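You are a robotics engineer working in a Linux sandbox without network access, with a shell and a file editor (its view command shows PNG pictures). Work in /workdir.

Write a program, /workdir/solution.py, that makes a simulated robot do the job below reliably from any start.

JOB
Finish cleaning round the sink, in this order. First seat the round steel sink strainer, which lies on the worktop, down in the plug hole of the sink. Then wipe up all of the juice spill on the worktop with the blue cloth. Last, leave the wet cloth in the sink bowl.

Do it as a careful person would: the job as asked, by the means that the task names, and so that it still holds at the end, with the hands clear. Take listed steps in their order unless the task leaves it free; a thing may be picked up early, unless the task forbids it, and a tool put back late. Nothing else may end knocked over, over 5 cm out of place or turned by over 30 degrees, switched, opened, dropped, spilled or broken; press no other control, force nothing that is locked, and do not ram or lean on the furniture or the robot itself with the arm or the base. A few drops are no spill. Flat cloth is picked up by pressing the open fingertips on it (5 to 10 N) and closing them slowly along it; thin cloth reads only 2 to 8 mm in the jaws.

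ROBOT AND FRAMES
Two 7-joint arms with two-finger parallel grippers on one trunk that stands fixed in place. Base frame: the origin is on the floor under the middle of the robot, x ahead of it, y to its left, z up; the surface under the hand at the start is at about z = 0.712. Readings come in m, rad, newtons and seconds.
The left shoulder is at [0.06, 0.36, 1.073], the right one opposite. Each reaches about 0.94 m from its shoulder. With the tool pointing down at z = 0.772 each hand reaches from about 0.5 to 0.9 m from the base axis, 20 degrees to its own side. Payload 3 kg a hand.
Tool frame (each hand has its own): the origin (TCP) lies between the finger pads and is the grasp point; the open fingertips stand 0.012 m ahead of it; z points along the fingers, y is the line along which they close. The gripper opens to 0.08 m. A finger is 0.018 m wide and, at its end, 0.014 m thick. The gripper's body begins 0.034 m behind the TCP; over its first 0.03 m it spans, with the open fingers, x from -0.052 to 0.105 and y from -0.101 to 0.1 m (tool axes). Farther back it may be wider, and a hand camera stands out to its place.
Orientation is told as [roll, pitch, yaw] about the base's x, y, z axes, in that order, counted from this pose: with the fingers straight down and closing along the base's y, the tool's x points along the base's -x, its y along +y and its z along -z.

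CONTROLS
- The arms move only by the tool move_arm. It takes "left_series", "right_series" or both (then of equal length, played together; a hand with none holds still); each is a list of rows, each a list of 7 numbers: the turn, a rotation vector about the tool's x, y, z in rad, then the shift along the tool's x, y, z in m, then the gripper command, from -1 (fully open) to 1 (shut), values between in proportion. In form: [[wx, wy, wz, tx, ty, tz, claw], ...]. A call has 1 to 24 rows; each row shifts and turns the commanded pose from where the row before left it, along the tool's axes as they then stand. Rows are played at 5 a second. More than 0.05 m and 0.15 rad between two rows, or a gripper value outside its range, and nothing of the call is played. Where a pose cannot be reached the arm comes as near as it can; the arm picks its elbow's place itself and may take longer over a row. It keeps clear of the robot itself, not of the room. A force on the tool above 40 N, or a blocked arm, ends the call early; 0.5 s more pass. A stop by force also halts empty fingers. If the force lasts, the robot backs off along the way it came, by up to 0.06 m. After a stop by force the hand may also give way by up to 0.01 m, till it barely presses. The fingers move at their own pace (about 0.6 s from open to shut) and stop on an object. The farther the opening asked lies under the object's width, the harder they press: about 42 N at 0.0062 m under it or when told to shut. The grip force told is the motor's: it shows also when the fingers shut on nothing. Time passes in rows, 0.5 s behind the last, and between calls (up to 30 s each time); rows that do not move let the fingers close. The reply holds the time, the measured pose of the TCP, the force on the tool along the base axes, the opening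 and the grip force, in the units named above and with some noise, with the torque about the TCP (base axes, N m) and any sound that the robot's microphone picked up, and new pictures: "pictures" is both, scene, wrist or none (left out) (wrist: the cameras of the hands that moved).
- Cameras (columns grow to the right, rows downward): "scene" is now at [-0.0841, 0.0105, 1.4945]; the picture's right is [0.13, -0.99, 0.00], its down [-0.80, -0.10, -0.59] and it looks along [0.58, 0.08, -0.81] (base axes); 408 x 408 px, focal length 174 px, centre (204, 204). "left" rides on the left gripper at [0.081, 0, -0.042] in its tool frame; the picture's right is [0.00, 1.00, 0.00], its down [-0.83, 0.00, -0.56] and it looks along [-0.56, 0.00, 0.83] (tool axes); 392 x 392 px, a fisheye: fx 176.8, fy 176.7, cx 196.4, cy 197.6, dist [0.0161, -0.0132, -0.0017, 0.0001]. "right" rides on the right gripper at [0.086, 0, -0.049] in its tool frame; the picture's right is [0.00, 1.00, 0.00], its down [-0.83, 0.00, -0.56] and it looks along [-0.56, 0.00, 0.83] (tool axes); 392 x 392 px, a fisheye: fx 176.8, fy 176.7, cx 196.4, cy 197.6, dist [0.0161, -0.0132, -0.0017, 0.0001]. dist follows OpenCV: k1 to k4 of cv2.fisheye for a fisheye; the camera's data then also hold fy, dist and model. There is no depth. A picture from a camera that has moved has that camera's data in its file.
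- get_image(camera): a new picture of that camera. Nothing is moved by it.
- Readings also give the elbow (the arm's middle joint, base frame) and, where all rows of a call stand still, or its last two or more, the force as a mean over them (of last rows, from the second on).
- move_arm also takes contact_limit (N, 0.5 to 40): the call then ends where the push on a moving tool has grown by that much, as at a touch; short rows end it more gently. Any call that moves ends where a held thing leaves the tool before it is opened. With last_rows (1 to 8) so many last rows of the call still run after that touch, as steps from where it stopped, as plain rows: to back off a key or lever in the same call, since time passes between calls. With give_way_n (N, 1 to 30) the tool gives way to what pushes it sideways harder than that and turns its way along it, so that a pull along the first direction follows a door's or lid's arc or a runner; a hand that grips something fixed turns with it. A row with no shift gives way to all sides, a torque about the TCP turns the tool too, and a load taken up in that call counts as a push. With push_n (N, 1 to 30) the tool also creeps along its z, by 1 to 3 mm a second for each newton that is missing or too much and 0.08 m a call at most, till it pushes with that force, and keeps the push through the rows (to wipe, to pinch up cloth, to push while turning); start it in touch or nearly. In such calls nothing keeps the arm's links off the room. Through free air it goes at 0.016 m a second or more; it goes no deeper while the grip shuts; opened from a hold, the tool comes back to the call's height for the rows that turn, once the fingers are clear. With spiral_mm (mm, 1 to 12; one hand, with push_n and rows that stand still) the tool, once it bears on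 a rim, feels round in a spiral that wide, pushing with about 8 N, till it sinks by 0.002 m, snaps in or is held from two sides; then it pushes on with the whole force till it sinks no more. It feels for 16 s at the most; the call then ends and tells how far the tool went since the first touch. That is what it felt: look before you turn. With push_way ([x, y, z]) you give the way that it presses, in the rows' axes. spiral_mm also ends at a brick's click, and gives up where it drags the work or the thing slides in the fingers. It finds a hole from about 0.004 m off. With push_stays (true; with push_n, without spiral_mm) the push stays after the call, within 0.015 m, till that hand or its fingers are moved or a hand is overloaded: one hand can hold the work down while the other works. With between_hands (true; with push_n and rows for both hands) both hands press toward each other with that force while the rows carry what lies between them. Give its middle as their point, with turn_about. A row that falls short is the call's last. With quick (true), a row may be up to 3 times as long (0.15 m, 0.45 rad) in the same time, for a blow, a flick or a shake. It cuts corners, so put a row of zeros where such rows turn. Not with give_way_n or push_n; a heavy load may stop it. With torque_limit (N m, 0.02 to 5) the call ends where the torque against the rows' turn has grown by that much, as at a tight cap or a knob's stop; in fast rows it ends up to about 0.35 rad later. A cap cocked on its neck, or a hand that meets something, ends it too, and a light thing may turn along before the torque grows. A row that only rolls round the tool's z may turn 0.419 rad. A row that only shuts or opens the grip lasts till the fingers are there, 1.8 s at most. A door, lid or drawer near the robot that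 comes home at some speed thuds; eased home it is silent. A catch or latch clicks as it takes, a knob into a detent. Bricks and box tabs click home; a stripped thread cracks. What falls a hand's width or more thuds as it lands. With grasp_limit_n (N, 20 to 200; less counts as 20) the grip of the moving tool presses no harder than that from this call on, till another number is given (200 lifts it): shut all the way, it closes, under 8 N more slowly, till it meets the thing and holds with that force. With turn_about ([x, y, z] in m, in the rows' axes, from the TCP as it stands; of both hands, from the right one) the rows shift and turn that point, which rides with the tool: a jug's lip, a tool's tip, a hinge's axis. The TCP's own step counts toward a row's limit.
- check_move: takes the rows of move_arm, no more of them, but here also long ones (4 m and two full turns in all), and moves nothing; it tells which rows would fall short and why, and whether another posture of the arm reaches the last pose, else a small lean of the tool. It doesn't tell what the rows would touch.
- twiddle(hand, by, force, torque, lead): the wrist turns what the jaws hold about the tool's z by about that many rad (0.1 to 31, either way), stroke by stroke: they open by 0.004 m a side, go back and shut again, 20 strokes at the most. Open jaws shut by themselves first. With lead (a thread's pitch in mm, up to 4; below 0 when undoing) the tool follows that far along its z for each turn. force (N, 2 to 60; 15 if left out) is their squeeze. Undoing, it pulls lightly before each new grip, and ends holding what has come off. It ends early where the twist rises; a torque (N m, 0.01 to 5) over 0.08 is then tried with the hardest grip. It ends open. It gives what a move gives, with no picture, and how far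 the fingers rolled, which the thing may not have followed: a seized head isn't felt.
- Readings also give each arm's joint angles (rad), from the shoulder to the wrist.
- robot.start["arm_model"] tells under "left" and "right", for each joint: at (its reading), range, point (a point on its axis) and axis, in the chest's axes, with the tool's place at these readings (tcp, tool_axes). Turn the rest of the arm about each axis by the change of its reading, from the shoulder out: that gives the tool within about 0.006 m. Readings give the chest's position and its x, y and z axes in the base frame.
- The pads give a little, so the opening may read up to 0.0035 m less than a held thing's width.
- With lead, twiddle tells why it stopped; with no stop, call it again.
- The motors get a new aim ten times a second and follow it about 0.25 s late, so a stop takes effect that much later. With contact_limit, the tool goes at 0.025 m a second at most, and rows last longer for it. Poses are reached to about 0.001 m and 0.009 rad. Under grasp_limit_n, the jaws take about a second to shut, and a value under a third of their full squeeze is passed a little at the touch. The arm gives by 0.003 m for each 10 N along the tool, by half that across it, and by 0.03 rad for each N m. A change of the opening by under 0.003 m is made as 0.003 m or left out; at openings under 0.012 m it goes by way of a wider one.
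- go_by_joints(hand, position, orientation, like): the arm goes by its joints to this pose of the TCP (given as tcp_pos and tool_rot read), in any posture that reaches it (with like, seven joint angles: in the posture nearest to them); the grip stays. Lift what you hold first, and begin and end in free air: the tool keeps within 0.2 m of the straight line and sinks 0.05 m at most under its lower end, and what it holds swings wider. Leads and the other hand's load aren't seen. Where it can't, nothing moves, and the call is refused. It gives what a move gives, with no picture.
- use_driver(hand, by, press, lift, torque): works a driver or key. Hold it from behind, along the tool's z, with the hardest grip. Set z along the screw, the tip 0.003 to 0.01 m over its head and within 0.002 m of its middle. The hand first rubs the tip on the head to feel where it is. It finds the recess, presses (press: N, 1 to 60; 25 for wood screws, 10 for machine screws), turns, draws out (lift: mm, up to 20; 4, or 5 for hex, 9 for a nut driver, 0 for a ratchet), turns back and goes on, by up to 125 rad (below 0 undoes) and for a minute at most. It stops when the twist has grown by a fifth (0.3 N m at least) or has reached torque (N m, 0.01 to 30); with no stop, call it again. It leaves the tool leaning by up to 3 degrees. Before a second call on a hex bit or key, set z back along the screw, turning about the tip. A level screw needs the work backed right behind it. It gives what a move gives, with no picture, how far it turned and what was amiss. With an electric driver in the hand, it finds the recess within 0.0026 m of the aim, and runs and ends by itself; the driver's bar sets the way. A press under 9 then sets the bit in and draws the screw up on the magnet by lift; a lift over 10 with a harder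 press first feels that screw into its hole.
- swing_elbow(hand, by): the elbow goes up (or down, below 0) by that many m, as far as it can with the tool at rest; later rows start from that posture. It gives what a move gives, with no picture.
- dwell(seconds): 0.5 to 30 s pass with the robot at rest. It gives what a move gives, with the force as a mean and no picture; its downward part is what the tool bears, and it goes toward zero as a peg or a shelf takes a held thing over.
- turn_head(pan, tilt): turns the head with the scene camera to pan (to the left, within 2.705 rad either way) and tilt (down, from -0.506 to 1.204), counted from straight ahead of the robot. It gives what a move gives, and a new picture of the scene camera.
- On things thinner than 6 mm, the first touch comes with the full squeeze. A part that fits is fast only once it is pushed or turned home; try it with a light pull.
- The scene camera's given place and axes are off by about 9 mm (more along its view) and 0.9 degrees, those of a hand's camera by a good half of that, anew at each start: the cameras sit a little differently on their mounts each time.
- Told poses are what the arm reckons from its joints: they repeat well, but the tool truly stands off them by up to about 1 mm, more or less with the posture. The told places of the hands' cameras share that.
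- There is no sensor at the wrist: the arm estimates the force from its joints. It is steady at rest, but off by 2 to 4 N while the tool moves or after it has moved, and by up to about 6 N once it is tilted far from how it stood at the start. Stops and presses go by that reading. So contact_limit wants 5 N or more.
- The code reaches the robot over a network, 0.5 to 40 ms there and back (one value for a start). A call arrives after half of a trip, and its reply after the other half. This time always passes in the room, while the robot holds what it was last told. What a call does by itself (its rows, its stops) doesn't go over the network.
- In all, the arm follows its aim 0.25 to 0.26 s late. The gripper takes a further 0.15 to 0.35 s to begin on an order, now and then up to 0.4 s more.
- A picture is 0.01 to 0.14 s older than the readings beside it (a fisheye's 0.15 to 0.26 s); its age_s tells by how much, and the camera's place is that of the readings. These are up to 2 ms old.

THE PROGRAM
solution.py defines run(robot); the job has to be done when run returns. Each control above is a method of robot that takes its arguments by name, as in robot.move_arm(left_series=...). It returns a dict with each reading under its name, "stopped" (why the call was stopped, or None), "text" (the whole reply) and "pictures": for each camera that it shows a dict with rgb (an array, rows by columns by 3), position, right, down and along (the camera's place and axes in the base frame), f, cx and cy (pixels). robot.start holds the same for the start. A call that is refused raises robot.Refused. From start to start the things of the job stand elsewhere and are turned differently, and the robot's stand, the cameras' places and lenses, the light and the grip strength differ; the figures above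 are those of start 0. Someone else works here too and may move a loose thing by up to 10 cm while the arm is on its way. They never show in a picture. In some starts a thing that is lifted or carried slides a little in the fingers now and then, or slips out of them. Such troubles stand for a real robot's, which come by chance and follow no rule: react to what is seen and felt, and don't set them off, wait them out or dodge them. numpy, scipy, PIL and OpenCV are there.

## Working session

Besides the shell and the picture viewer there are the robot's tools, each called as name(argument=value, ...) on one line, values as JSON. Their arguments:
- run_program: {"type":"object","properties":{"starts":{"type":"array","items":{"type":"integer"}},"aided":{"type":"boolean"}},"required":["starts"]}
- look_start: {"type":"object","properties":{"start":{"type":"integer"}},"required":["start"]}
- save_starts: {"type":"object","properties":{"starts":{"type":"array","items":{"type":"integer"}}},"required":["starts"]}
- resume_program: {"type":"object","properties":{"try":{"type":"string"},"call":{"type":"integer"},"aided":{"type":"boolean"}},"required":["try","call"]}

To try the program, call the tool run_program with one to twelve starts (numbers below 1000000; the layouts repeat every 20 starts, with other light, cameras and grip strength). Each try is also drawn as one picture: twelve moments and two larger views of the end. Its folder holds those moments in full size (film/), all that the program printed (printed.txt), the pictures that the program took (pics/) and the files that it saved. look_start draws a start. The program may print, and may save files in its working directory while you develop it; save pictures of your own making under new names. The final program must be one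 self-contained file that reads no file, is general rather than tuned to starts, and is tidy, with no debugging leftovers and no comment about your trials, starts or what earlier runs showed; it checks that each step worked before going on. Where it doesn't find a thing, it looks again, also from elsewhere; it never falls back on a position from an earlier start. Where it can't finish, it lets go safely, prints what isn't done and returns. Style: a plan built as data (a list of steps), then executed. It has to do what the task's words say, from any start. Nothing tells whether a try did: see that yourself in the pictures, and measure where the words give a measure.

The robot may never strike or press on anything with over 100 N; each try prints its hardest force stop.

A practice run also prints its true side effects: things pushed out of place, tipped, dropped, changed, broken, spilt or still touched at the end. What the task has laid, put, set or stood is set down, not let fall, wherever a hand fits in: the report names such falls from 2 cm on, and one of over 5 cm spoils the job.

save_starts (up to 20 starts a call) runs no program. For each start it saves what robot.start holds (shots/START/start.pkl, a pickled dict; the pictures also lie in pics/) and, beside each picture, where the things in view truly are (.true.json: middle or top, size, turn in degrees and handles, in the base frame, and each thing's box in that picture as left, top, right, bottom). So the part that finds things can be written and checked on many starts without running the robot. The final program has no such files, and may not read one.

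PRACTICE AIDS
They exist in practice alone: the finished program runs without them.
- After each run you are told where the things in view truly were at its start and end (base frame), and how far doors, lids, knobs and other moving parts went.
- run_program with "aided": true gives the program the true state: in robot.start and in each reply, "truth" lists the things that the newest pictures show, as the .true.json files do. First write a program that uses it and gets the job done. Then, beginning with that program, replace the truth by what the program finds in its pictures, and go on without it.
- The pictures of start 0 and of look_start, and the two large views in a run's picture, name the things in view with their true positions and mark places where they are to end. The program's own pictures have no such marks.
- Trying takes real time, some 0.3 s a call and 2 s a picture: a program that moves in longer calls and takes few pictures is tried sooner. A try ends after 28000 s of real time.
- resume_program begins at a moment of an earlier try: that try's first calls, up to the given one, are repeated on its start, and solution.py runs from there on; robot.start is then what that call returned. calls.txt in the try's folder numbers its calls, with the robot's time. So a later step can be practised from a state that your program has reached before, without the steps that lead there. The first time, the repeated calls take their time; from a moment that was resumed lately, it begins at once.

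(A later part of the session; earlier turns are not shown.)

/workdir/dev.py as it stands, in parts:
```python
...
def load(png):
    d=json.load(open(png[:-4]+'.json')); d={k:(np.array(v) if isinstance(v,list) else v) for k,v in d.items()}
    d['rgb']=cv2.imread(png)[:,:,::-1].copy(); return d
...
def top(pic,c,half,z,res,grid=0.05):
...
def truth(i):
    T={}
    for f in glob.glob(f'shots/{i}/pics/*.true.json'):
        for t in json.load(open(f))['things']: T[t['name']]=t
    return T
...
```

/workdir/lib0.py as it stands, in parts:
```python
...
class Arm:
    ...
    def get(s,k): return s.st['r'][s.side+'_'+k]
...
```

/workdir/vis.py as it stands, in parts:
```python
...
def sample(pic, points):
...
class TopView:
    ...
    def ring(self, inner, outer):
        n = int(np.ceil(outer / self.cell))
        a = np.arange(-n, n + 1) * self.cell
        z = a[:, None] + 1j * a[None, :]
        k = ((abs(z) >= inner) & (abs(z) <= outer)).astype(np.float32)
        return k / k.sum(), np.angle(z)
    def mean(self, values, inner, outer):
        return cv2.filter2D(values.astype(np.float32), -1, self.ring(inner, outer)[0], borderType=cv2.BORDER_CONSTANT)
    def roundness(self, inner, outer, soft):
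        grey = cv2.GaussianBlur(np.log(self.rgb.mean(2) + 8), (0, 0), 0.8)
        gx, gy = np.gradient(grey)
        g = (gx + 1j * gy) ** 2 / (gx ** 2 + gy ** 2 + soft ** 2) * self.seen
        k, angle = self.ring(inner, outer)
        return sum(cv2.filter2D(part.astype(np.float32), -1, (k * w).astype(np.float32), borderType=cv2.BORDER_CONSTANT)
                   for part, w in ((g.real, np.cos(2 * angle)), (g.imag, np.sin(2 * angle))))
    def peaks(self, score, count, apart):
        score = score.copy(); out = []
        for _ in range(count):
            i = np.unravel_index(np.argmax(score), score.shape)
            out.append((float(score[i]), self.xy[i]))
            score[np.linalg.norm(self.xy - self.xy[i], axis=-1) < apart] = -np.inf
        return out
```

```bash
cd /workdir; for s in 4 15; do echo == $s; sed "s/[',]//g" runs/007_start$s/log.txt | grep -B2 -A3 -E "STOP" | cut -c1-215 | grep -v -E "^--" | head -24; done; echo; for s in 1 2 3 5 6 8 9 13 16 18; do echo "$s $(grep OFFSET runs/007_start$s/printed.txt | cut -c1-13) $(grep -A1 SEAT runs/007_start$s/log.txt | sed "s/[',]//g; s/.*right t//; s/rot \[[^]]*\]//; s/stopped.*//" | tr '\n' ' ')"; done; grep -h "TRUTH.*\(held\|carried\|over\|low\)" runs/007_start*/log.txt | awk '{print $6}' | sort | uniq -c
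```

```text
== 4
 go [0.552 0.369 0.9  ] left t 29.5 p [0.5518 0.3695 0.8998] rot [0.007 0.005 0.0] F [0.0 0.5 -1.3] open 0.0134 35.5  
   TRUTH held [0.552 0.37 0.883] 1 [0.867 0.899]
 go [0.458 0.16  0.9  ] left t 31.9 p [0.5044 0.2618 0.8997] rot [0.003 0.0 0.002] F [0.5 0.0 -1.6] open 0.0 26.7 STOP stopped in row 5 (left hand): the held thing left the tool; the commanded pose is now the 
   TRUTH carried [0.538 0.335 0.865] 0 [0.85 0.881]
 go [0.458 0.16  0.87 ] left t 38.3 p [0.4658 0.1777 0.8756] rot [0.002 0.002 0.002] F [0.2 0.5 0.1] open 0.0 27.3  
 go [0.458 0.16  0.87 ] left t 39.9 p [0.458 0.1599 0.8705] rot [0.002 0.0 0.002] F [1.1 0.4 -1.1] open 0.0 26.6  
== 15
 go [0.408 0.11  0.9  ] left t 32.5 p [0.4083 0.11 0.9008] rot [-0.005 -0.004 -0.002] F [1.2 0.9 -1.0] open 0.0135 24.7  
   TRUTH carried [0.409 0.11 0.883] 0 [0.867 0.899]
 go [0.408 0.11  0.87 ] left t 35.3 p [0.4085 0.1099 0.8829] rot [-0.003 -0.004 -0.002] F [0.9 0.0 2.5] open 0.0135 24.9 STOP stopped in row 6 (left hand): the force on the tool changed by as much as was asked; the 
grip left t 36.7 p [0.4085 0.1098 0.8829] rot [0.005 -0.004 0.0] F [1.3 0.0 2.3] open 0.0215 0.1  
 go [0.408 0.11  0.93 ] left t 37.6 p [0.4084 0.1101 0.9309] rot [-0.005 0.005 -0.002] F [0.0 -0.5 -0.1] open 0.0215 0.2  
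   TRUTH put [0.409 0.11 0.865] 0 [0.85 0.881]
   TRUTH held [0.409 0.109 0.883] 0 [0.867 0.898]
 go [0.409 0.11  0.915] right t 61.5 p [0.4092 0.1095 0.9146] rot [-0.002 0.004 0.504] F [0.6 0.6 -1.6] open 0.0137 25.0  
 go [ 0.608 -0.25   0.915] right t 62.6 p [0.449 0.0369 0.9155] rot [0.003 -0.003 0.405] F [1.6 0.7 -0.6] open 0.0 18.5 STOP stopped in row 3 (right hand): the held thing left the tool; the commanded pose is now the
   TRUTH over [0.427 0.081 0.865] 0 [0.85 0.881]
 go [ 0.6139 -0.2488  0.75  ] right t 66.7 p [0.6138 -0.2495 0.7496] rot [0.002 0.005 0.0] F [2.3 0.0 -0.8] open 0.0 18.7  
   TRUTH low [0.427 0.081 0.865] 0 [0.85 0.881]

1 OFFSET 0.006   74.9 p [0.6626 -0.2016 0.7152]  F [-4.0 0.3 2.5] open 0.0137 39.8 STOP     TRUTH in [0.664 -0.202 0.699] 4 [0.68 0.718] 
2 OFFSET 0.006   72.3 p [0.6601 -0.1545 0.7146]  F [-0.5 1.4 1.8] open 0.0133 42.3 STOP     TRUTH in [0.661 -0.155 0.698] 1 [0.682 0.714] 
3 OFFSET 0.009   70.0 p [0.6514 -0.204 0.7192]  F [1.7 2.1 -0.1] open 0.0137 36.1 STOP     TRUTH in [0.651 -0.204 0.703] 1 [0.686 0.72] 
5 OFFSET 0.004   70.9 p [0.6612 -0.1993 0.7138]  F [1.3 -2.7 1.4] open 0.0136 28.2 STOP     TRUTH in [0.661 -0.199 0.698] 0 [0.682 0.713] 
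6 OFFSET 0.006   69.3 p [0.6036 -0.2478 0.7141]  F [2.0 -3.6 0.6] open 0.0137 39.7 STOP     TRUTH in [0.604 -0.247 0.698] 0 [0.682 0.713] 
8 OFFSET 0.009   70.1 p [0.6533 -0.1942 0.7181]  F [1.1 -3.0 -0.3] open 0.0138 20.2 STOP     TRUTH in [0.653 -0.194 0.702] 1 [0.686 0.718] 
9 OFFSET 0.004   68.7 p [0.6041 -0.1512 0.7134]  F [0.0 2.5 2.0] open 0.0136 27.0 STOP     TRUTH in [0.605 -0.151 0.698] 1 [0.681 0.714] 
13 OFFSET 0.002   70.3 p [0.6091 -0.2524 0.7146]  F [-0.6 2.0 1.3] open 0.0137 42.3 STOP     TRUTH in [0.609 -0.251 0.698] 0 [0.682 0.713] 
16 OFFSET 0.009   69.6 p [0.6579 -0.1932 0.7182]  F [0.4 -2.5 1.2] open 0.0134 33.9 STOP     TRUTH in [0.658 -0.192 0.702] 2 [0.685 0.72] 
18 OFFSET 0.006   72.6 p [0.7122 -0.1521 0.7146]  F [-2.6 2.0 0.5] open 0.0136 30.4 STOP     TRUTH in [0.713 -0.152 0.698] 2 [0.681 0.716] 
    116 0
     13 1
```

```bash
cd /workdir; cat >> dev.py <<'EOF'
def dataset(pat='runs/007_start*'):
    out=[]
    for d in sorted(glob.glob(pat)):
        try:
            for e in pickle.load(open(d+'/data.pkl','rb')): e['run']=d.split('/')[-1]; out.append(e)
        except FileNotFoundError: pass
    return out
def sheet(ims,cols,out='v/a.png'):
    ims=list(ims)
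    while len(ims)%cols: ims.append(ims[0]*0)
    cv2.imwrite(out,np.vstack([np.hstack(ims[i:i+cols]) for i in range(0,len(ims),cols)]))
def gam(im): return (255*(np.clip(im,0,255)/255.)**0.65).astype(np.uint8)
EOF
python3 -c "
from dev import *
D=dataset(); ims=[]
for tag,z,name in [('hover1',0.868,'sink strainer'),('hover3',0.868,'sink strainer'),('hole1',0.709,'plug hole'),('hole2',0.709,'plug hole'),('seated1',0.70,'sink strainer'),('seated2',0.70,'sink strainer')]:
    es=[e for e in D if e['tag']==tag]; es=es[::max(1,len(es)//8)][:8]
    for e in es:
        t=e['T'][name]; c=t.get('centre',t.get('top'))
        ims.append(gam(top(e['pic'],c,0.065,z,0.00065,0)))
sheet(ims,8)
"
```

```text
(no output)
```

View /workdir/v/a.png

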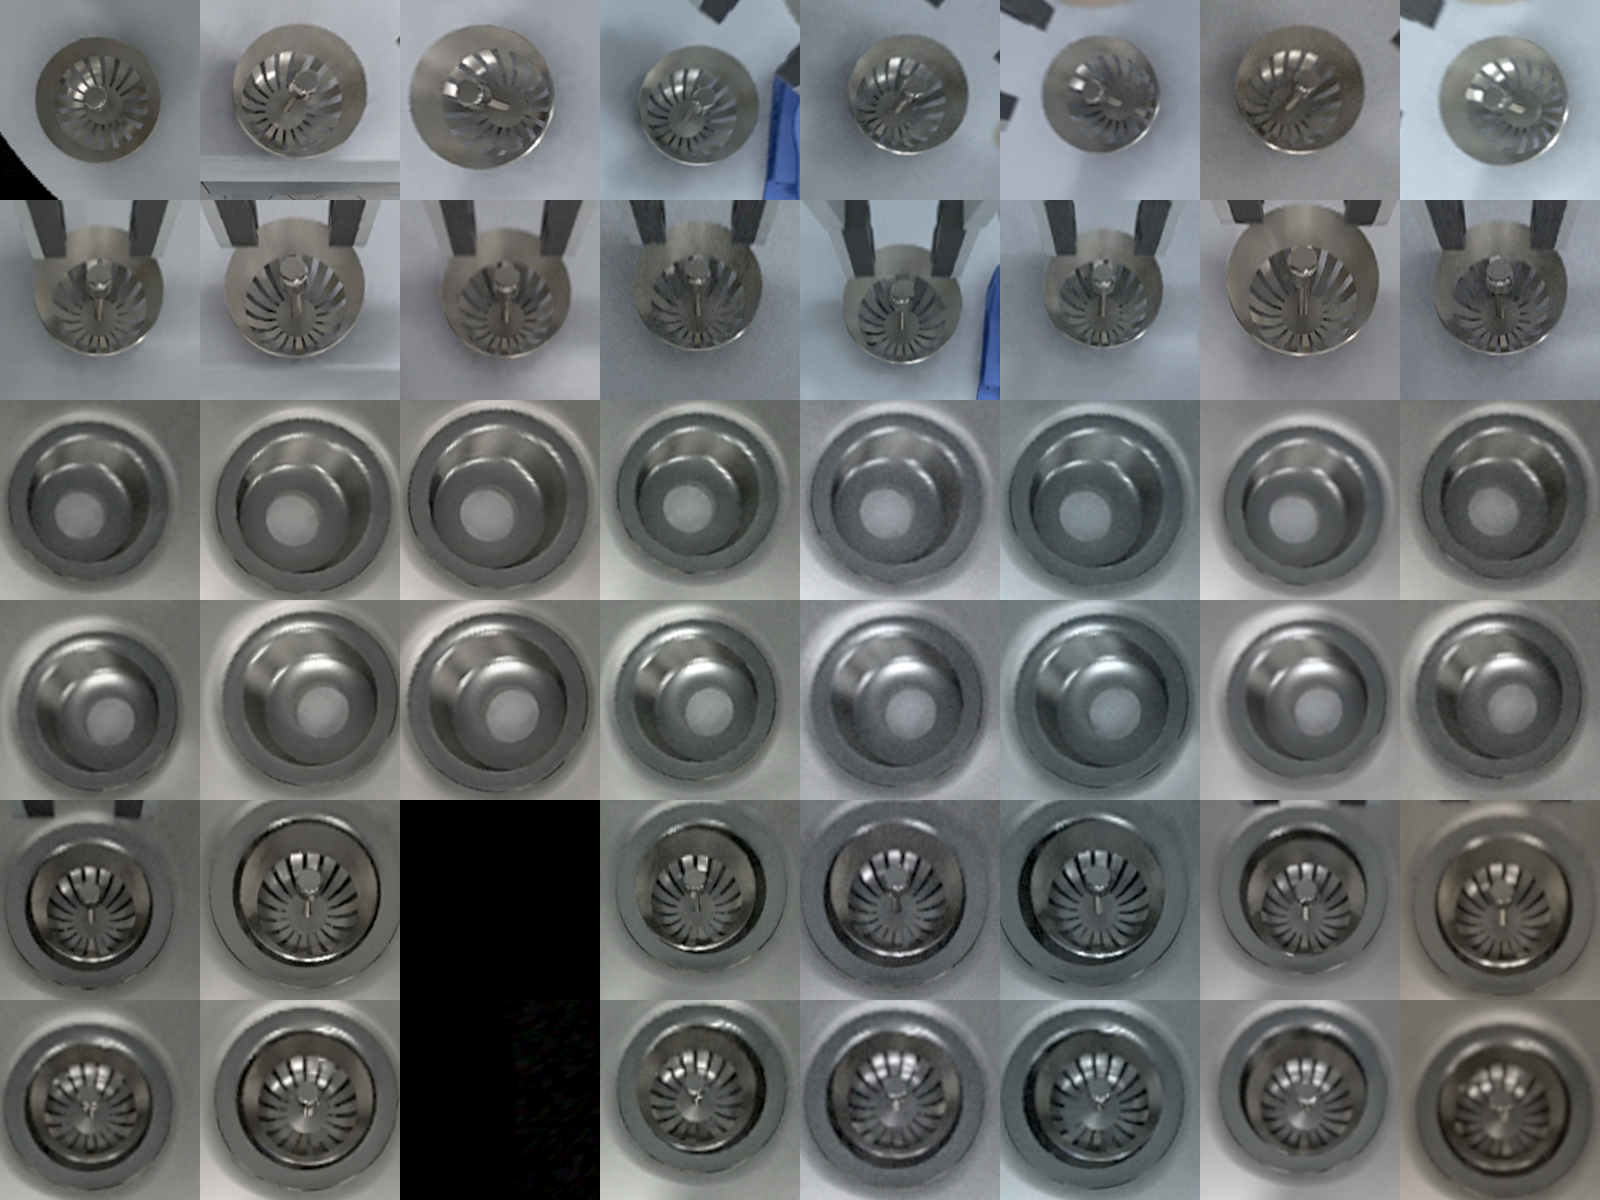

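```bash
cd /workdir; cat >> vis.py <<'EOF'

def edge_field(view, soft):
    """Edge directions as doubled angles, of length near 1 on a clear edge."""
    log = cv2.GaussianBlur(np.log(view.rgb + 8), (0, 0), 1.0)
    g, energy = 0, 0
    for channel in (log.mean(2), 2 * (log[..., 0] - log[..., 2])):
        gx, gy = np.gradient(channel)
        g, energy = g + (gx + 1j * gy) ** 2, energy + gx ** 2 + gy ** 2
    seen = cv2.erode(view.seen.astype(np.uint8), np.ones((5, 5), np.uint8))
    return g / (energy + soft ** 2) * seen

def fit_circle(pic, guess, z, radius, ratios=(1.0,), reach=0.025, spread=0.2, soft=0.03):
    from scipy.optimize import minimize
    from scipy.ndimage import map_coordinates
    view = TopView(pic, guess, (1 + spread) * radius + reach + 0.004, z, 0.001)
    field = edge_field(view, soft)
    parts = [field.real.astype(np.float32), field.imag.astype(np.float32)]
    near = np.linalg.norm(view.xy - np.asarray(guess)[:2], axis=-1) <= reach
    best = (-np.inf,)
    for r in np.arange((1 - spread) * radius, (1 + spread) * radius, 0.001):
        score = 0
        for ratio in ratios:
            k, angle = view.ring(r * ratio - 0.0007, r * ratio + 0.0007)
            for part, w in zip(parts, (np.cos(2 * angle), np.sin(2 * angle))):
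                score = score + cv2.filter2D(part, -1, (k * w).astype(np.float32), borderType=cv2.BORDER_CONSTANT)
        i = np.unravel_index(np.argmax(np.where(near, score, -np.inf)), score.shape)
        if score[i] > best[0]: best = (score[i], i[0], i[1], r / view.cell)
    a = np.linspace(0, 2 * np.pi, 180, endpoint=False)
    def misfit(c):
        s = 0
        for ratio in ratios:
            at = [c[0] + c[2] * ratio * np.cos(a), c[1] + c[2] * ratio * np.sin(a)]
            s += np.mean(map_coordinates(parts[0], at, order=1) * np.cos(2 * a) + map_coordinates(parts[1], at, order=1) * np.sin(2 * a))
        return -s / len(ratios)
    x0 = np.array(best[1:], float)
    fit = minimize(misfit, x0, method="Nelder-Mead", options=dict(initial_simplex=np.vstack([x0, x0 + 0.7 * np.eye(3)]), xatol=0.02, fatol=1e-3))
    return view.xy[0, 0] + fit.x[:2] * view.cell, fit.x[2] * view.cell, -fit.fun
EOF
cat > t2.py <<'EOF'
from vis import *
import dev,time
np.set_printoptions(precision=1,suppress=True,linewidth=200)
D=dev.dataset(); 
for tags,name,z,rad,rat in [(('hover1','hover2'),'sink strainer',0.872,0.039,(1,)),(('hole1','hole2'),'plug hole',0.709,0.056,(1,0.755))]:
  for a,b in zip(D,D[1:]):
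    if (a['tag'],b['tag'])!=tags: continue
    t=b['T'][name]; c=np.array(t.get('centre',t.get('top')))[:2]
    t0=time.time()
    f=[fit_circle(e['pic'],c,z,rad,rat) for e in (a,b)]
    A=np.vstack([np.hstack([np.eye(2),e['R'][:2,:2]]) for e in (a,b)])
    x=np.linalg.solve(A,np.concatenate([f[0][0],f[1][0]]))
    print(a['run'],a['side'],'r',np.array([f[0][1],f[1][1]])*1e3,'q %.2f %.2f'%(f[0][2],f[1][2]),'bias',x[2:]*1e3,'err',(x[:2]-c)*1e3,'%.2f'%(time.time()-t0))
EOF
python3 t2.py
```

```text
007_start1 left r [39.8 39.7] q 0.70 0.68 bias [ 0.6 -0.2] err [-0.2  0.4] 0.71
007_start1 right r [36.7 36.4] q 0.77 0.76 bias [4.9 6.4] err [1.3 0.1] 0.19
007_start13 left r [41.6 41.7] q 0.69 0.66 bias [0.7 2.4] err [1.2 1.1] 0.19
007_start13 right r [42.9 43. ] q 0.68 0.66 bias [ 0.  -3.4] err [ 1.5 -1.3] 0.19
007_start15 left r [39.3 39.3] q 0.69 0.68 bias [ 0.1 -2.7] err [ 0.6 -1.1] 0.19
007_start15 right r [45.1 45.1] q 0.60 0.61 bias [-6.6  0.8] err [-1.4  0.6] 0.19
007_start16 left r [39.8 39.7] q 0.65 0.65 bias [-1.9  0.7] err [0.7 0.3] 0.19
007_start16 right r [37.4 36.9] q 0.71 0.69 bias [-1.8  4.3] err [ 2.3 -1.2] 0.19
007_start18 left r [36.8 36.9] q 0.81 0.84 bias [ 8. -2.] err [0.6 0.8] 0.19
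007_start18 right r [41.2 40.8] q 0.65 0.64 bias [-2.2  2.9] err [2.1 0.3] 0.19
007_start2 left r [37.4 37.4] q 0.66 0.65 bias [-1.6 -3.1] err [0.8 1. ] 0.19
007_start2 right r [42.3 42. ] q 0.67 0.65 bias [-1.8  2.1] err [2.  0.2] 0.19
007_start3 left r [44.6 44.6] q 0.63 0.61 bias [-3.8 -0.7] err [-1.3 -0.8] 0.19
007_start3 right r [36.6 35.9] q 0.77 0.74 bias [ 2.8 -2.3] err [ 0.5 -1.6] 0.19
007_start4 left r [40.8 40.8] q 0.67 0.66 bias [0.3 0.8] err [ 0.9 -1.1] 0.19
007_start5 left r [40.1 39.7] q 0.68 0.67 bias [-0.9  1.8] err [1.1 2. ] 0.19
007_start5 right r [39.8 39. ] q 0.80 0.77 bias [6.  0.2] err [ 1.8 -1.6] 0.19
007_start6 left r [38.4 38.6] q 0.70 0.73 bias [3.3 3.6] err [1.1 0.2] 0.20
007_start6 right r [40.3 40.5] q 0.78 0.75 bias [7.3 1.6] err [ 1.9 -0.7] 0.19
007_start8 left r [41.7 41.8] q 0.67 0.67 bias [-0.  -4.1] err [-0.1 -0.1] 0.19
007_start8 right r [37.4 37.3] q 0.84 0.86 bias [ 7.6 -5.6] err [-1.1  0.9] 0.19
007_start9 left r [42.  41.7] q 0.64 0.66 bias [-2.9  1.8] err [ 1.  -0.6] 0.17
007_start9 right r [42.3 42.4] q 0.66 0.68 bias [1.6 2.8] err [ 1.3 -0.1] 0.15
007_start1 right r [53.  53.1] q 0.83 0.79 bias [4.8 5.3] err [-0.5  0.8] 0.64
007_start13 right r [58.  57.6] q 0.85 0.82 bias [ 4.5 -3.3] err [ 0.9 -1.4] 0.73
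007_start15 right r [59.4 59.3] q 0.84 0.82 bias [0.8 1.6] err [-0.6  0.1] 0.76
007_start16 right r [53.6 53.1] q 0.82 0.80 bias [-0.5  2.7] err [1.1 0.1] 0.75
007_start18 right r [56.7 56.8] q 0.80 0.78 bias [1.  0.9] err [0.3 1.5] 0.75
007_start2 right r [57.4 57.4] q 0.81 0.82 bias [3.6 0.4] err [1.5 0.7] 0.76
007_start3 right r [52.5 52.5] q 0.84 0.81 bias [ 2.7 -3.1] err [-0.6 -0.7] 0.76
007_start4 right r [54.7 54.7] q 0.83 0.79 bias [-1.6 -1. ] err [ 0.5 -0.2] 0.62
007_start5 right r [55.2 55.2] q 0.82 0.78 bias [ 8.8 -2.1] err [0.1 0.4] 0.77
007_start6 right r [55.7 55.8] q 0.83 0.80 bias [10.2  0.9] err [ 0.8 -0.4] 0.75
007_start8 right r [53.5 53.3] q 0.87 0.81 bias [ 7.5 -6.2] err [-1.1  0.8] 0.73
007_start9 right r [57.1 57.2] q 0.79 0.75 bias [5.4 2.6] err [ 1.1 -0.5] 0.54
```

```bash
cd /workdir; cat > t3.py <<'EOF'
from vis import *
import dev
np.set_printoptions(precision=2,suppress=True,linewidth=220)
def feat(p,c,z,half=0.02):
    v=TopView(p,c,half,z,0.002); 
    if v.seen.mean()<0.5: return np.full(3,np.nan)
    l=np.median(np.log(v.rgb[v.seen]+8),0); return np.array([l[0]-l[2],l[2]-l[1],l.mean()])
rows=[]
for i in range(20):
    T=dev.truth(i); H=np.array(T['plug hole']['top'][:2])
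    for cam in ['left','scene','right']:
        p=dev.load(f'shots/{i}/pics/000_{cam}.png')
        w=feat(p,H+[0.02,0.33],0.85,0.03)
        rows.append([w,feat(p,T['sink strainer']['centre'],0.87)-w,feat(p,H+[-0.085,0.38],0.85)-w,feat(p,T['blue cloth']['centre'],0.86),feat(p,H+[0.1,0.05],0.712)])
rows=np.array(rows)
for k,n in enumerate(['top abs','strainer rel','spill rel','cloth abs','bowl abs']):
    print(n,'min',np.nanmin(rows[:,k],0),'med',np.nanmedian(rows[:,k],0),'max',np.nanmax(rows[:,k],0))
# slots
D=dev.dataset()
def corrected(e,t):
    p=dict(e['pic']); p['position']=p['position']+e['R']@t; return p
acc=[]
for a,b in zip(D,D[1:]):
    if (a['tag'],b['tag'])!=('hover1','hover2'): continue
    c=np.array(b['T']['sink strainer']['centre'])[:2]; z=0.874; r0=0.039
    f=[fit_circle(e['pic'],c,z,r0) for e in (a,b)]
    A=np.vstack([np.hstack([np.eye(3),-e['R']]) for e in (a,b)])
    y=np.concatenate([e['pic']['position']+(np.r_[g[0],z]-e['pic']['position'])*r0/g[1] for e,g in zip((a,b),f)])
    y=y-np.tile([0,0,z],2); x=np.linalg.lstsq(np.delete(A,2,1),y,rcond=None)[0]
    p=corrected(a,x[2:]); ang=np.linspace(0,2*np.pi,144,endpoint=False)
    rs=np.arange(0.012,0.036,0.002); zs=np.arange(0.850,0.876,0.002); out=np.zeros((len(rs),len(zs),40))
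    for i,r in enumerate(rs):
        P=np.stack(np.broadcast_arrays(x[0]+r*np.cos(ang)[None],x[1]+r*np.sin(ang)[None],zs[:,None]),-1)
        g=np.log(sample(p,P)[0].mean(-1)+8); F=abs(np.fft.rfft(g,axis=1))**2
        out[i]=(F/F[:,8:40].sum(1,keepdims=True))[:,:40]
    acc.append(out)
m=np.mean(acc,0); N=8+np.argmax(m.max((0,1))[8:]); print('N',N); print(zs*1000)
for r,row in zip(rs,m[:,:,N]): print('%.3f'%r,row)
EOF
python3 t3.py
```

```text
top abs min [-0.31 -0.01  4.66] med [-0.17  0.08  4.89] max [0.07 0.15 5.33]
strainer rel min [ 0.06 -0.11 -1.  ] med [ 0.12 -0.07 -0.69] max [ 0.17 -0.04 -0.3 ]
spill rel min [ 0.42 -0.31 -0.38] med [ 0.51 -0.27 -0.3 ] max [ 0.59 -0.22 -0.2 ]
cloth abs min [-1.2   0.58  4.34] med [-1.06  0.66  4.56] max [-0.84  0.73  4.8 ]
bowl abs min [-0.13 -0.12  4.23] med [ 0.01 -0.03  4.47] max [0.24 0.04 4.88]
N 8
[850. 852. 854. 856. 858. 860. 862. 864. 866. 868. 870. 872. 874. 876.]
0.012 [0.15 0.15 0.17 0.15 0.17 0.11 0.11 0.17 0.17 0.12 0.09 0.12 0.2  0.28]
0.014 [0.08 0.07 0.07 0.06 0.1  0.08 0.1  0.14 0.14 0.1  0.09 0.07 0.12 0.2 ]
0.016 [0.05 0.04 0.05 0.06 0.06 0.04 0.06 0.07 0.08 0.11 0.1  0.07 0.09 0.12]
0.018 [0.06 0.07 0.09 0.07 0.03 0.04 0.04 0.04 0.06 0.09 0.09 0.08 0.1  0.11]
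0.020 [0.05 0.08 0.06 0.03 0.04 0.04 0.03 0.04 0.05 0.07 0.07 0.06 0.07 0.09]
0.022 [0.07 0.04 0.03 0.03 0.04 0.03 0.05 0.07 0.08 0.08 0.07 0.06 0.06 0.07]
0.024 [0.05 0.03 0.03 0.03 0.03 0.04 0.05 0.06 0.07 0.07 0.06 0.06 0.06 0.05]
0.026 [0.06 0.05 0.03 0.03 0.03 0.03 0.04 0.06 0.07 0.06 0.06 0.07 0.06 0.04]
0.028 [0.16 0.12 0.08 0.05 0.04 0.05 0.06 0.05 0.04 0.05 0.07 0.05 0.07 0.07]
0.030 [0.09 0.13 0.2  0.19 0.08 0.06 0.06 0.04 0.04 0.05 0.04 0.05 0.06 0.08]
0.032 [0.09 0.09 0.1  0.12 0.11 0.1  0.07 0.06 0.07 0.04 0.04 0.04 0.05 0.06]
0.034 [0.08 0.1  0.12 0.12 0.11 0.11 0.14 0.24 0.19 0.11 0.1  0.08 0.08 0.09]
```

```bash
cd /workdir; sed -i 's/^m=np.mean(acc,0).*/m=np.mean(acc,0); print(m.max((0,1))[8:30]); N=14+np.argmax(m.max((0,1))[14:]); print("N",N); print(zs*1000)/' t3.py; python3 t3.py | tail -16
```

```text
bowl abs min [-0.13 -0.12  4.23] med [ 0.01 -0.03  4.47] max [0.24 0.04 4.88]
[0.28 0.24 0.21 0.22 0.2  0.17 0.21 0.22 0.23 0.28 0.27 0.19 0.11 0.11 0.08 0.07 0.07 0.06 0.05 0.04 0.04 0.05]
N 17
[850. 852. 854. 856. 858. 860. 862. 864. 866. 868. 870. 872. 874. 876.]
0.012 [0.01 0.02 0.04 0.05 0.04 0.06 0.04 0.03 0.03 0.03 0.03 0.02 0.03 0.02]
0.014 [0.03 0.04 0.17 0.26 0.08 0.08 0.08 0.05 0.04 0.05 0.03 0.02 0.01 0.02]
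0.016 [0.08 0.07 0.28 0.22 0.06 0.1  0.07 0.11 0.05 0.06 0.03 0.02 0.02 0.01]
0.018 [0.09 0.1  0.22 0.14 0.07 0.09 0.07 0.07 0.08 0.05 0.02 0.02 0.01 0.01]
0.020 [0.06 0.09 0.15 0.14 0.08 0.08 0.08 0.07 0.07 0.04 0.02 0.03 0.02 0.01]
0.022 [0.05 0.06 0.1  0.14 0.11 0.07 0.09 0.09 0.09 0.04 0.01 0.01 0.02 0.01]
0.024 [0.05 0.05 0.06 0.1  0.13 0.13 0.11 0.12 0.11 0.08 0.04 0.02 0.01 0.02]
0.026 [0.04 0.06 0.06 0.07 0.14 0.2  0.17 0.1  0.1  0.11 0.09 0.05 0.04 0.03]
0.028 [0.03 0.05 0.06 0.05 0.09 0.18 0.22 0.15 0.09 0.1  0.14 0.1  0.05 0.04]
0.030 [0.02 0.04 0.04 0.03 0.05 0.11 0.17 0.2  0.16 0.08 0.06 0.08 0.06 0.03]
0.032 [0.03 0.04 0.04 0.05 0.07 0.1  0.12 0.13 0.1  0.06 0.04 0.03 0.04 0.05]
0.034 [0.03 0.03 0.04 0.05 0.07 0.1  0.1  0.05 0.02 0.02 0.04 0.03 0.03 0.02]
```

```bash
cd /workdir; cat > t4.py <<'EOF'
from vis import *
import dev
np.set_printoptions(precision=2,suppress=True,linewidth=220)
D=dev.dataset()
def spokes(p,c,foot,reach=0.02):
    v=TopView(p,c,0.035+reach,foot+0.009,0.001)
    s=-v.roundness(0.014,0.029,0.02)
    s[np.linalg.norm(v.xy-np.array(c[:2]),axis=-1)>reach]=-1
    return v.peaks(s,1,0.01)[0]
for tag in ['survey','hover1','hover2','hover3','put','hole1','hole2','seated1','seated2','seated3','over']:
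    out=[];err=[]
    for e in D:
        if e['tag']!=tag or (tag=='survey' and e['side']=='right'): continue
        if tag[:4] in('hole','seat','over'): c=e['T']['plug hole']['top']; f=0.682
        else: c=e['T']['sink strainer']['centre']; f=0.85
        s,xy=spokes(e['pic'],c,f); out.append(s); err.append(np.linalg.norm(xy-c[:2])*1e3)
    print(tag,np.sort(out)); 
EOF
python3 t4.py
```

```text
survey [0.03 0.05 0.05 0.06 0.1  0.13 0.14 0.17 0.18 0.18 0.24 0.28]
hover1 [0.04 0.07 0.08 0.08 0.09 0.11 0.13 0.16 0.16 0.17 0.18 0.18 0.18 0.19 0.19 0.2  0.21 0.21 0.23 0.23 0.23 0.24 0.24 0.25 0.25 0.32]
hover2 [0.09 0.1  0.1  0.1  0.12 0.13 0.13 0.13 0.13 0.14 0.15 0.16 0.16 0.16 0.17 0.17 0.17 0.18 0.19 0.21 0.22 0.22 0.24]
hover3 [0.05 0.08 0.1  0.1  0.1  0.11 0.11 0.12 0.13 0.14 0.15 0.17 0.18 0.19 0.2  0.2  0.21 0.22 0.23 0.23 0.24 0.28 0.3 ]
put [0.   0.13 0.16 0.17 0.18 0.2  0.2  0.21 0.23 0.23 0.24 0.3 ]
hole1 [-0.02  0.04  0.05  0.08  0.08  0.1   0.13  0.15  0.15  0.18  0.19  0.21]
hole2 [0.02 0.02 0.05 0.07 0.14 0.14 0.17 0.18 0.21 0.22 0.22 0.24]
seated1 [-0.01  0.32  0.33  0.34  0.35  0.36  0.36  0.37  0.38  0.41  0.41]
seated2 [0.17 0.21 0.26 0.27 0.27 0.29 0.29 0.29 0.29 0.3  0.32]
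seated3 [-0.01  0.01  0.02  0.03  0.04  0.04  0.06  0.06  0.06  0.06  0.06]
over [0.01 0.01 0.05 0.05 0.06 0.06 0.07 0.07 0.08 0.09 0.1 ]
```

```bash
cd /workdir; cat > t5.py <<'EOF'
from vis import *
import dev
np.set_printoptions(precision=2,suppress=True,linewidth=220)
D=dev.dataset()
def slots(pic,centre,foot,reach=0.012):
    """share of the pattern round the basket's wall that repeats like its slots"""
    a=np.linspace(0,2*np.pi,108,endpoint=False); r=np.linspace(0.016,0.029,7)[:,None]
    wall=np.stack(np.broadcast_arrays(r*np.cos(a),r*np.sin(a),foot+0.005+0.55*(r-0.015)),-1)
    st=np.arange(-reach,reach+1e-4,0.002); off=np.array([[x,y,0] for x in st for y in st])+[centre[0],centre[1],0]
    P=(off[:,None,None]+wall).reshape(-1,108,3)
    g=np.log(sample(pic,P)[0].mean(-1)+8).reshape(len(off),7,108)
    from scipy.ndimage import gaussian_filter1d as gf
    h=g-gf(g,2.5,axis=2,mode='wrap'); h=h/np.sqrt(gf(h*h,4,axis=2,mode='wrap')+0.02**2)
    c=(h*np.exp(18j*a)).mean(1); c=abs(gf(c,8,axis=1,mode='wrap')).mean(1)*2**.5
    i=np.argmax(c); return c[i],off[i,:2]
for tag in ['survey','hover1','hover2','put','hole1','hole2','seated1','seated2','seated3','over']:
    out=[];err=[]
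    for e in D:
        if e['tag']!=tag or (tag=='survey' and e['side']=='right'): continue
        if tag[:4] in('hole','seat','over'): c=e['T']['plug hole']['top']; f=0.682
        else: c=e['T']['sink strainer']['centre']; f=0.85
        s,xy=slots(e['pic'],c,f); out.append(s); err.append(np.linalg.norm(xy-c[:2])*1e3)
    print(tag,np.sort(out)); 
EOF
python3 t5.py
```

```text
survey [0.35 0.44 0.46 0.46 0.49 0.5  0.51 0.51 0.54 0.57 0.59 0.59]
hover1 [0.26 0.27 0.32 0.33 0.34 0.35 0.36 0.37 0.39 0.39 0.4  0.41 0.42 0.42 0.42 0.42 0.42 0.43 0.43 0.45 0.45 0.45 0.47 0.49 0.49 0.5 ]
hover2 [0.26 0.27 0.28 0.29 0.29 0.29 0.3  0.3  0.31 0.32 0.32 0.32 0.33 0.34 0.35 0.37 0.37 0.38 0.38 0.38 0.39 0.39 0.44]
put [0.31 0.32 0.32 0.33 0.35 0.36 0.37 0.38 0.39 0.39 0.39 0.43]
hole1 [0.1  0.11 0.11 0.11 0.12 0.13 0.13 0.14 0.14 0.15 0.17 0.18]
hole2 [0.09 0.09 0.09 0.1  0.11 0.11 0.13 0.14 0.14 0.14 0.15 0.15]
seated1 [0.12 0.59 0.63 0.65 0.68 0.69 0.69 0.7  0.7  0.74 0.77]
seated2 [0.11 0.69 0.71 0.73 0.73 0.74 0.74 0.76 0.78 0.8  0.83]
seated3 [0.11 0.4  0.44 0.52 0.53 0.56 0.56 0.66 0.7  0.7  0.73]
over [0.11 0.11 0.11 0.11 0.12 0.13 0.13 0.14 0.15 0.18 0.18]
```

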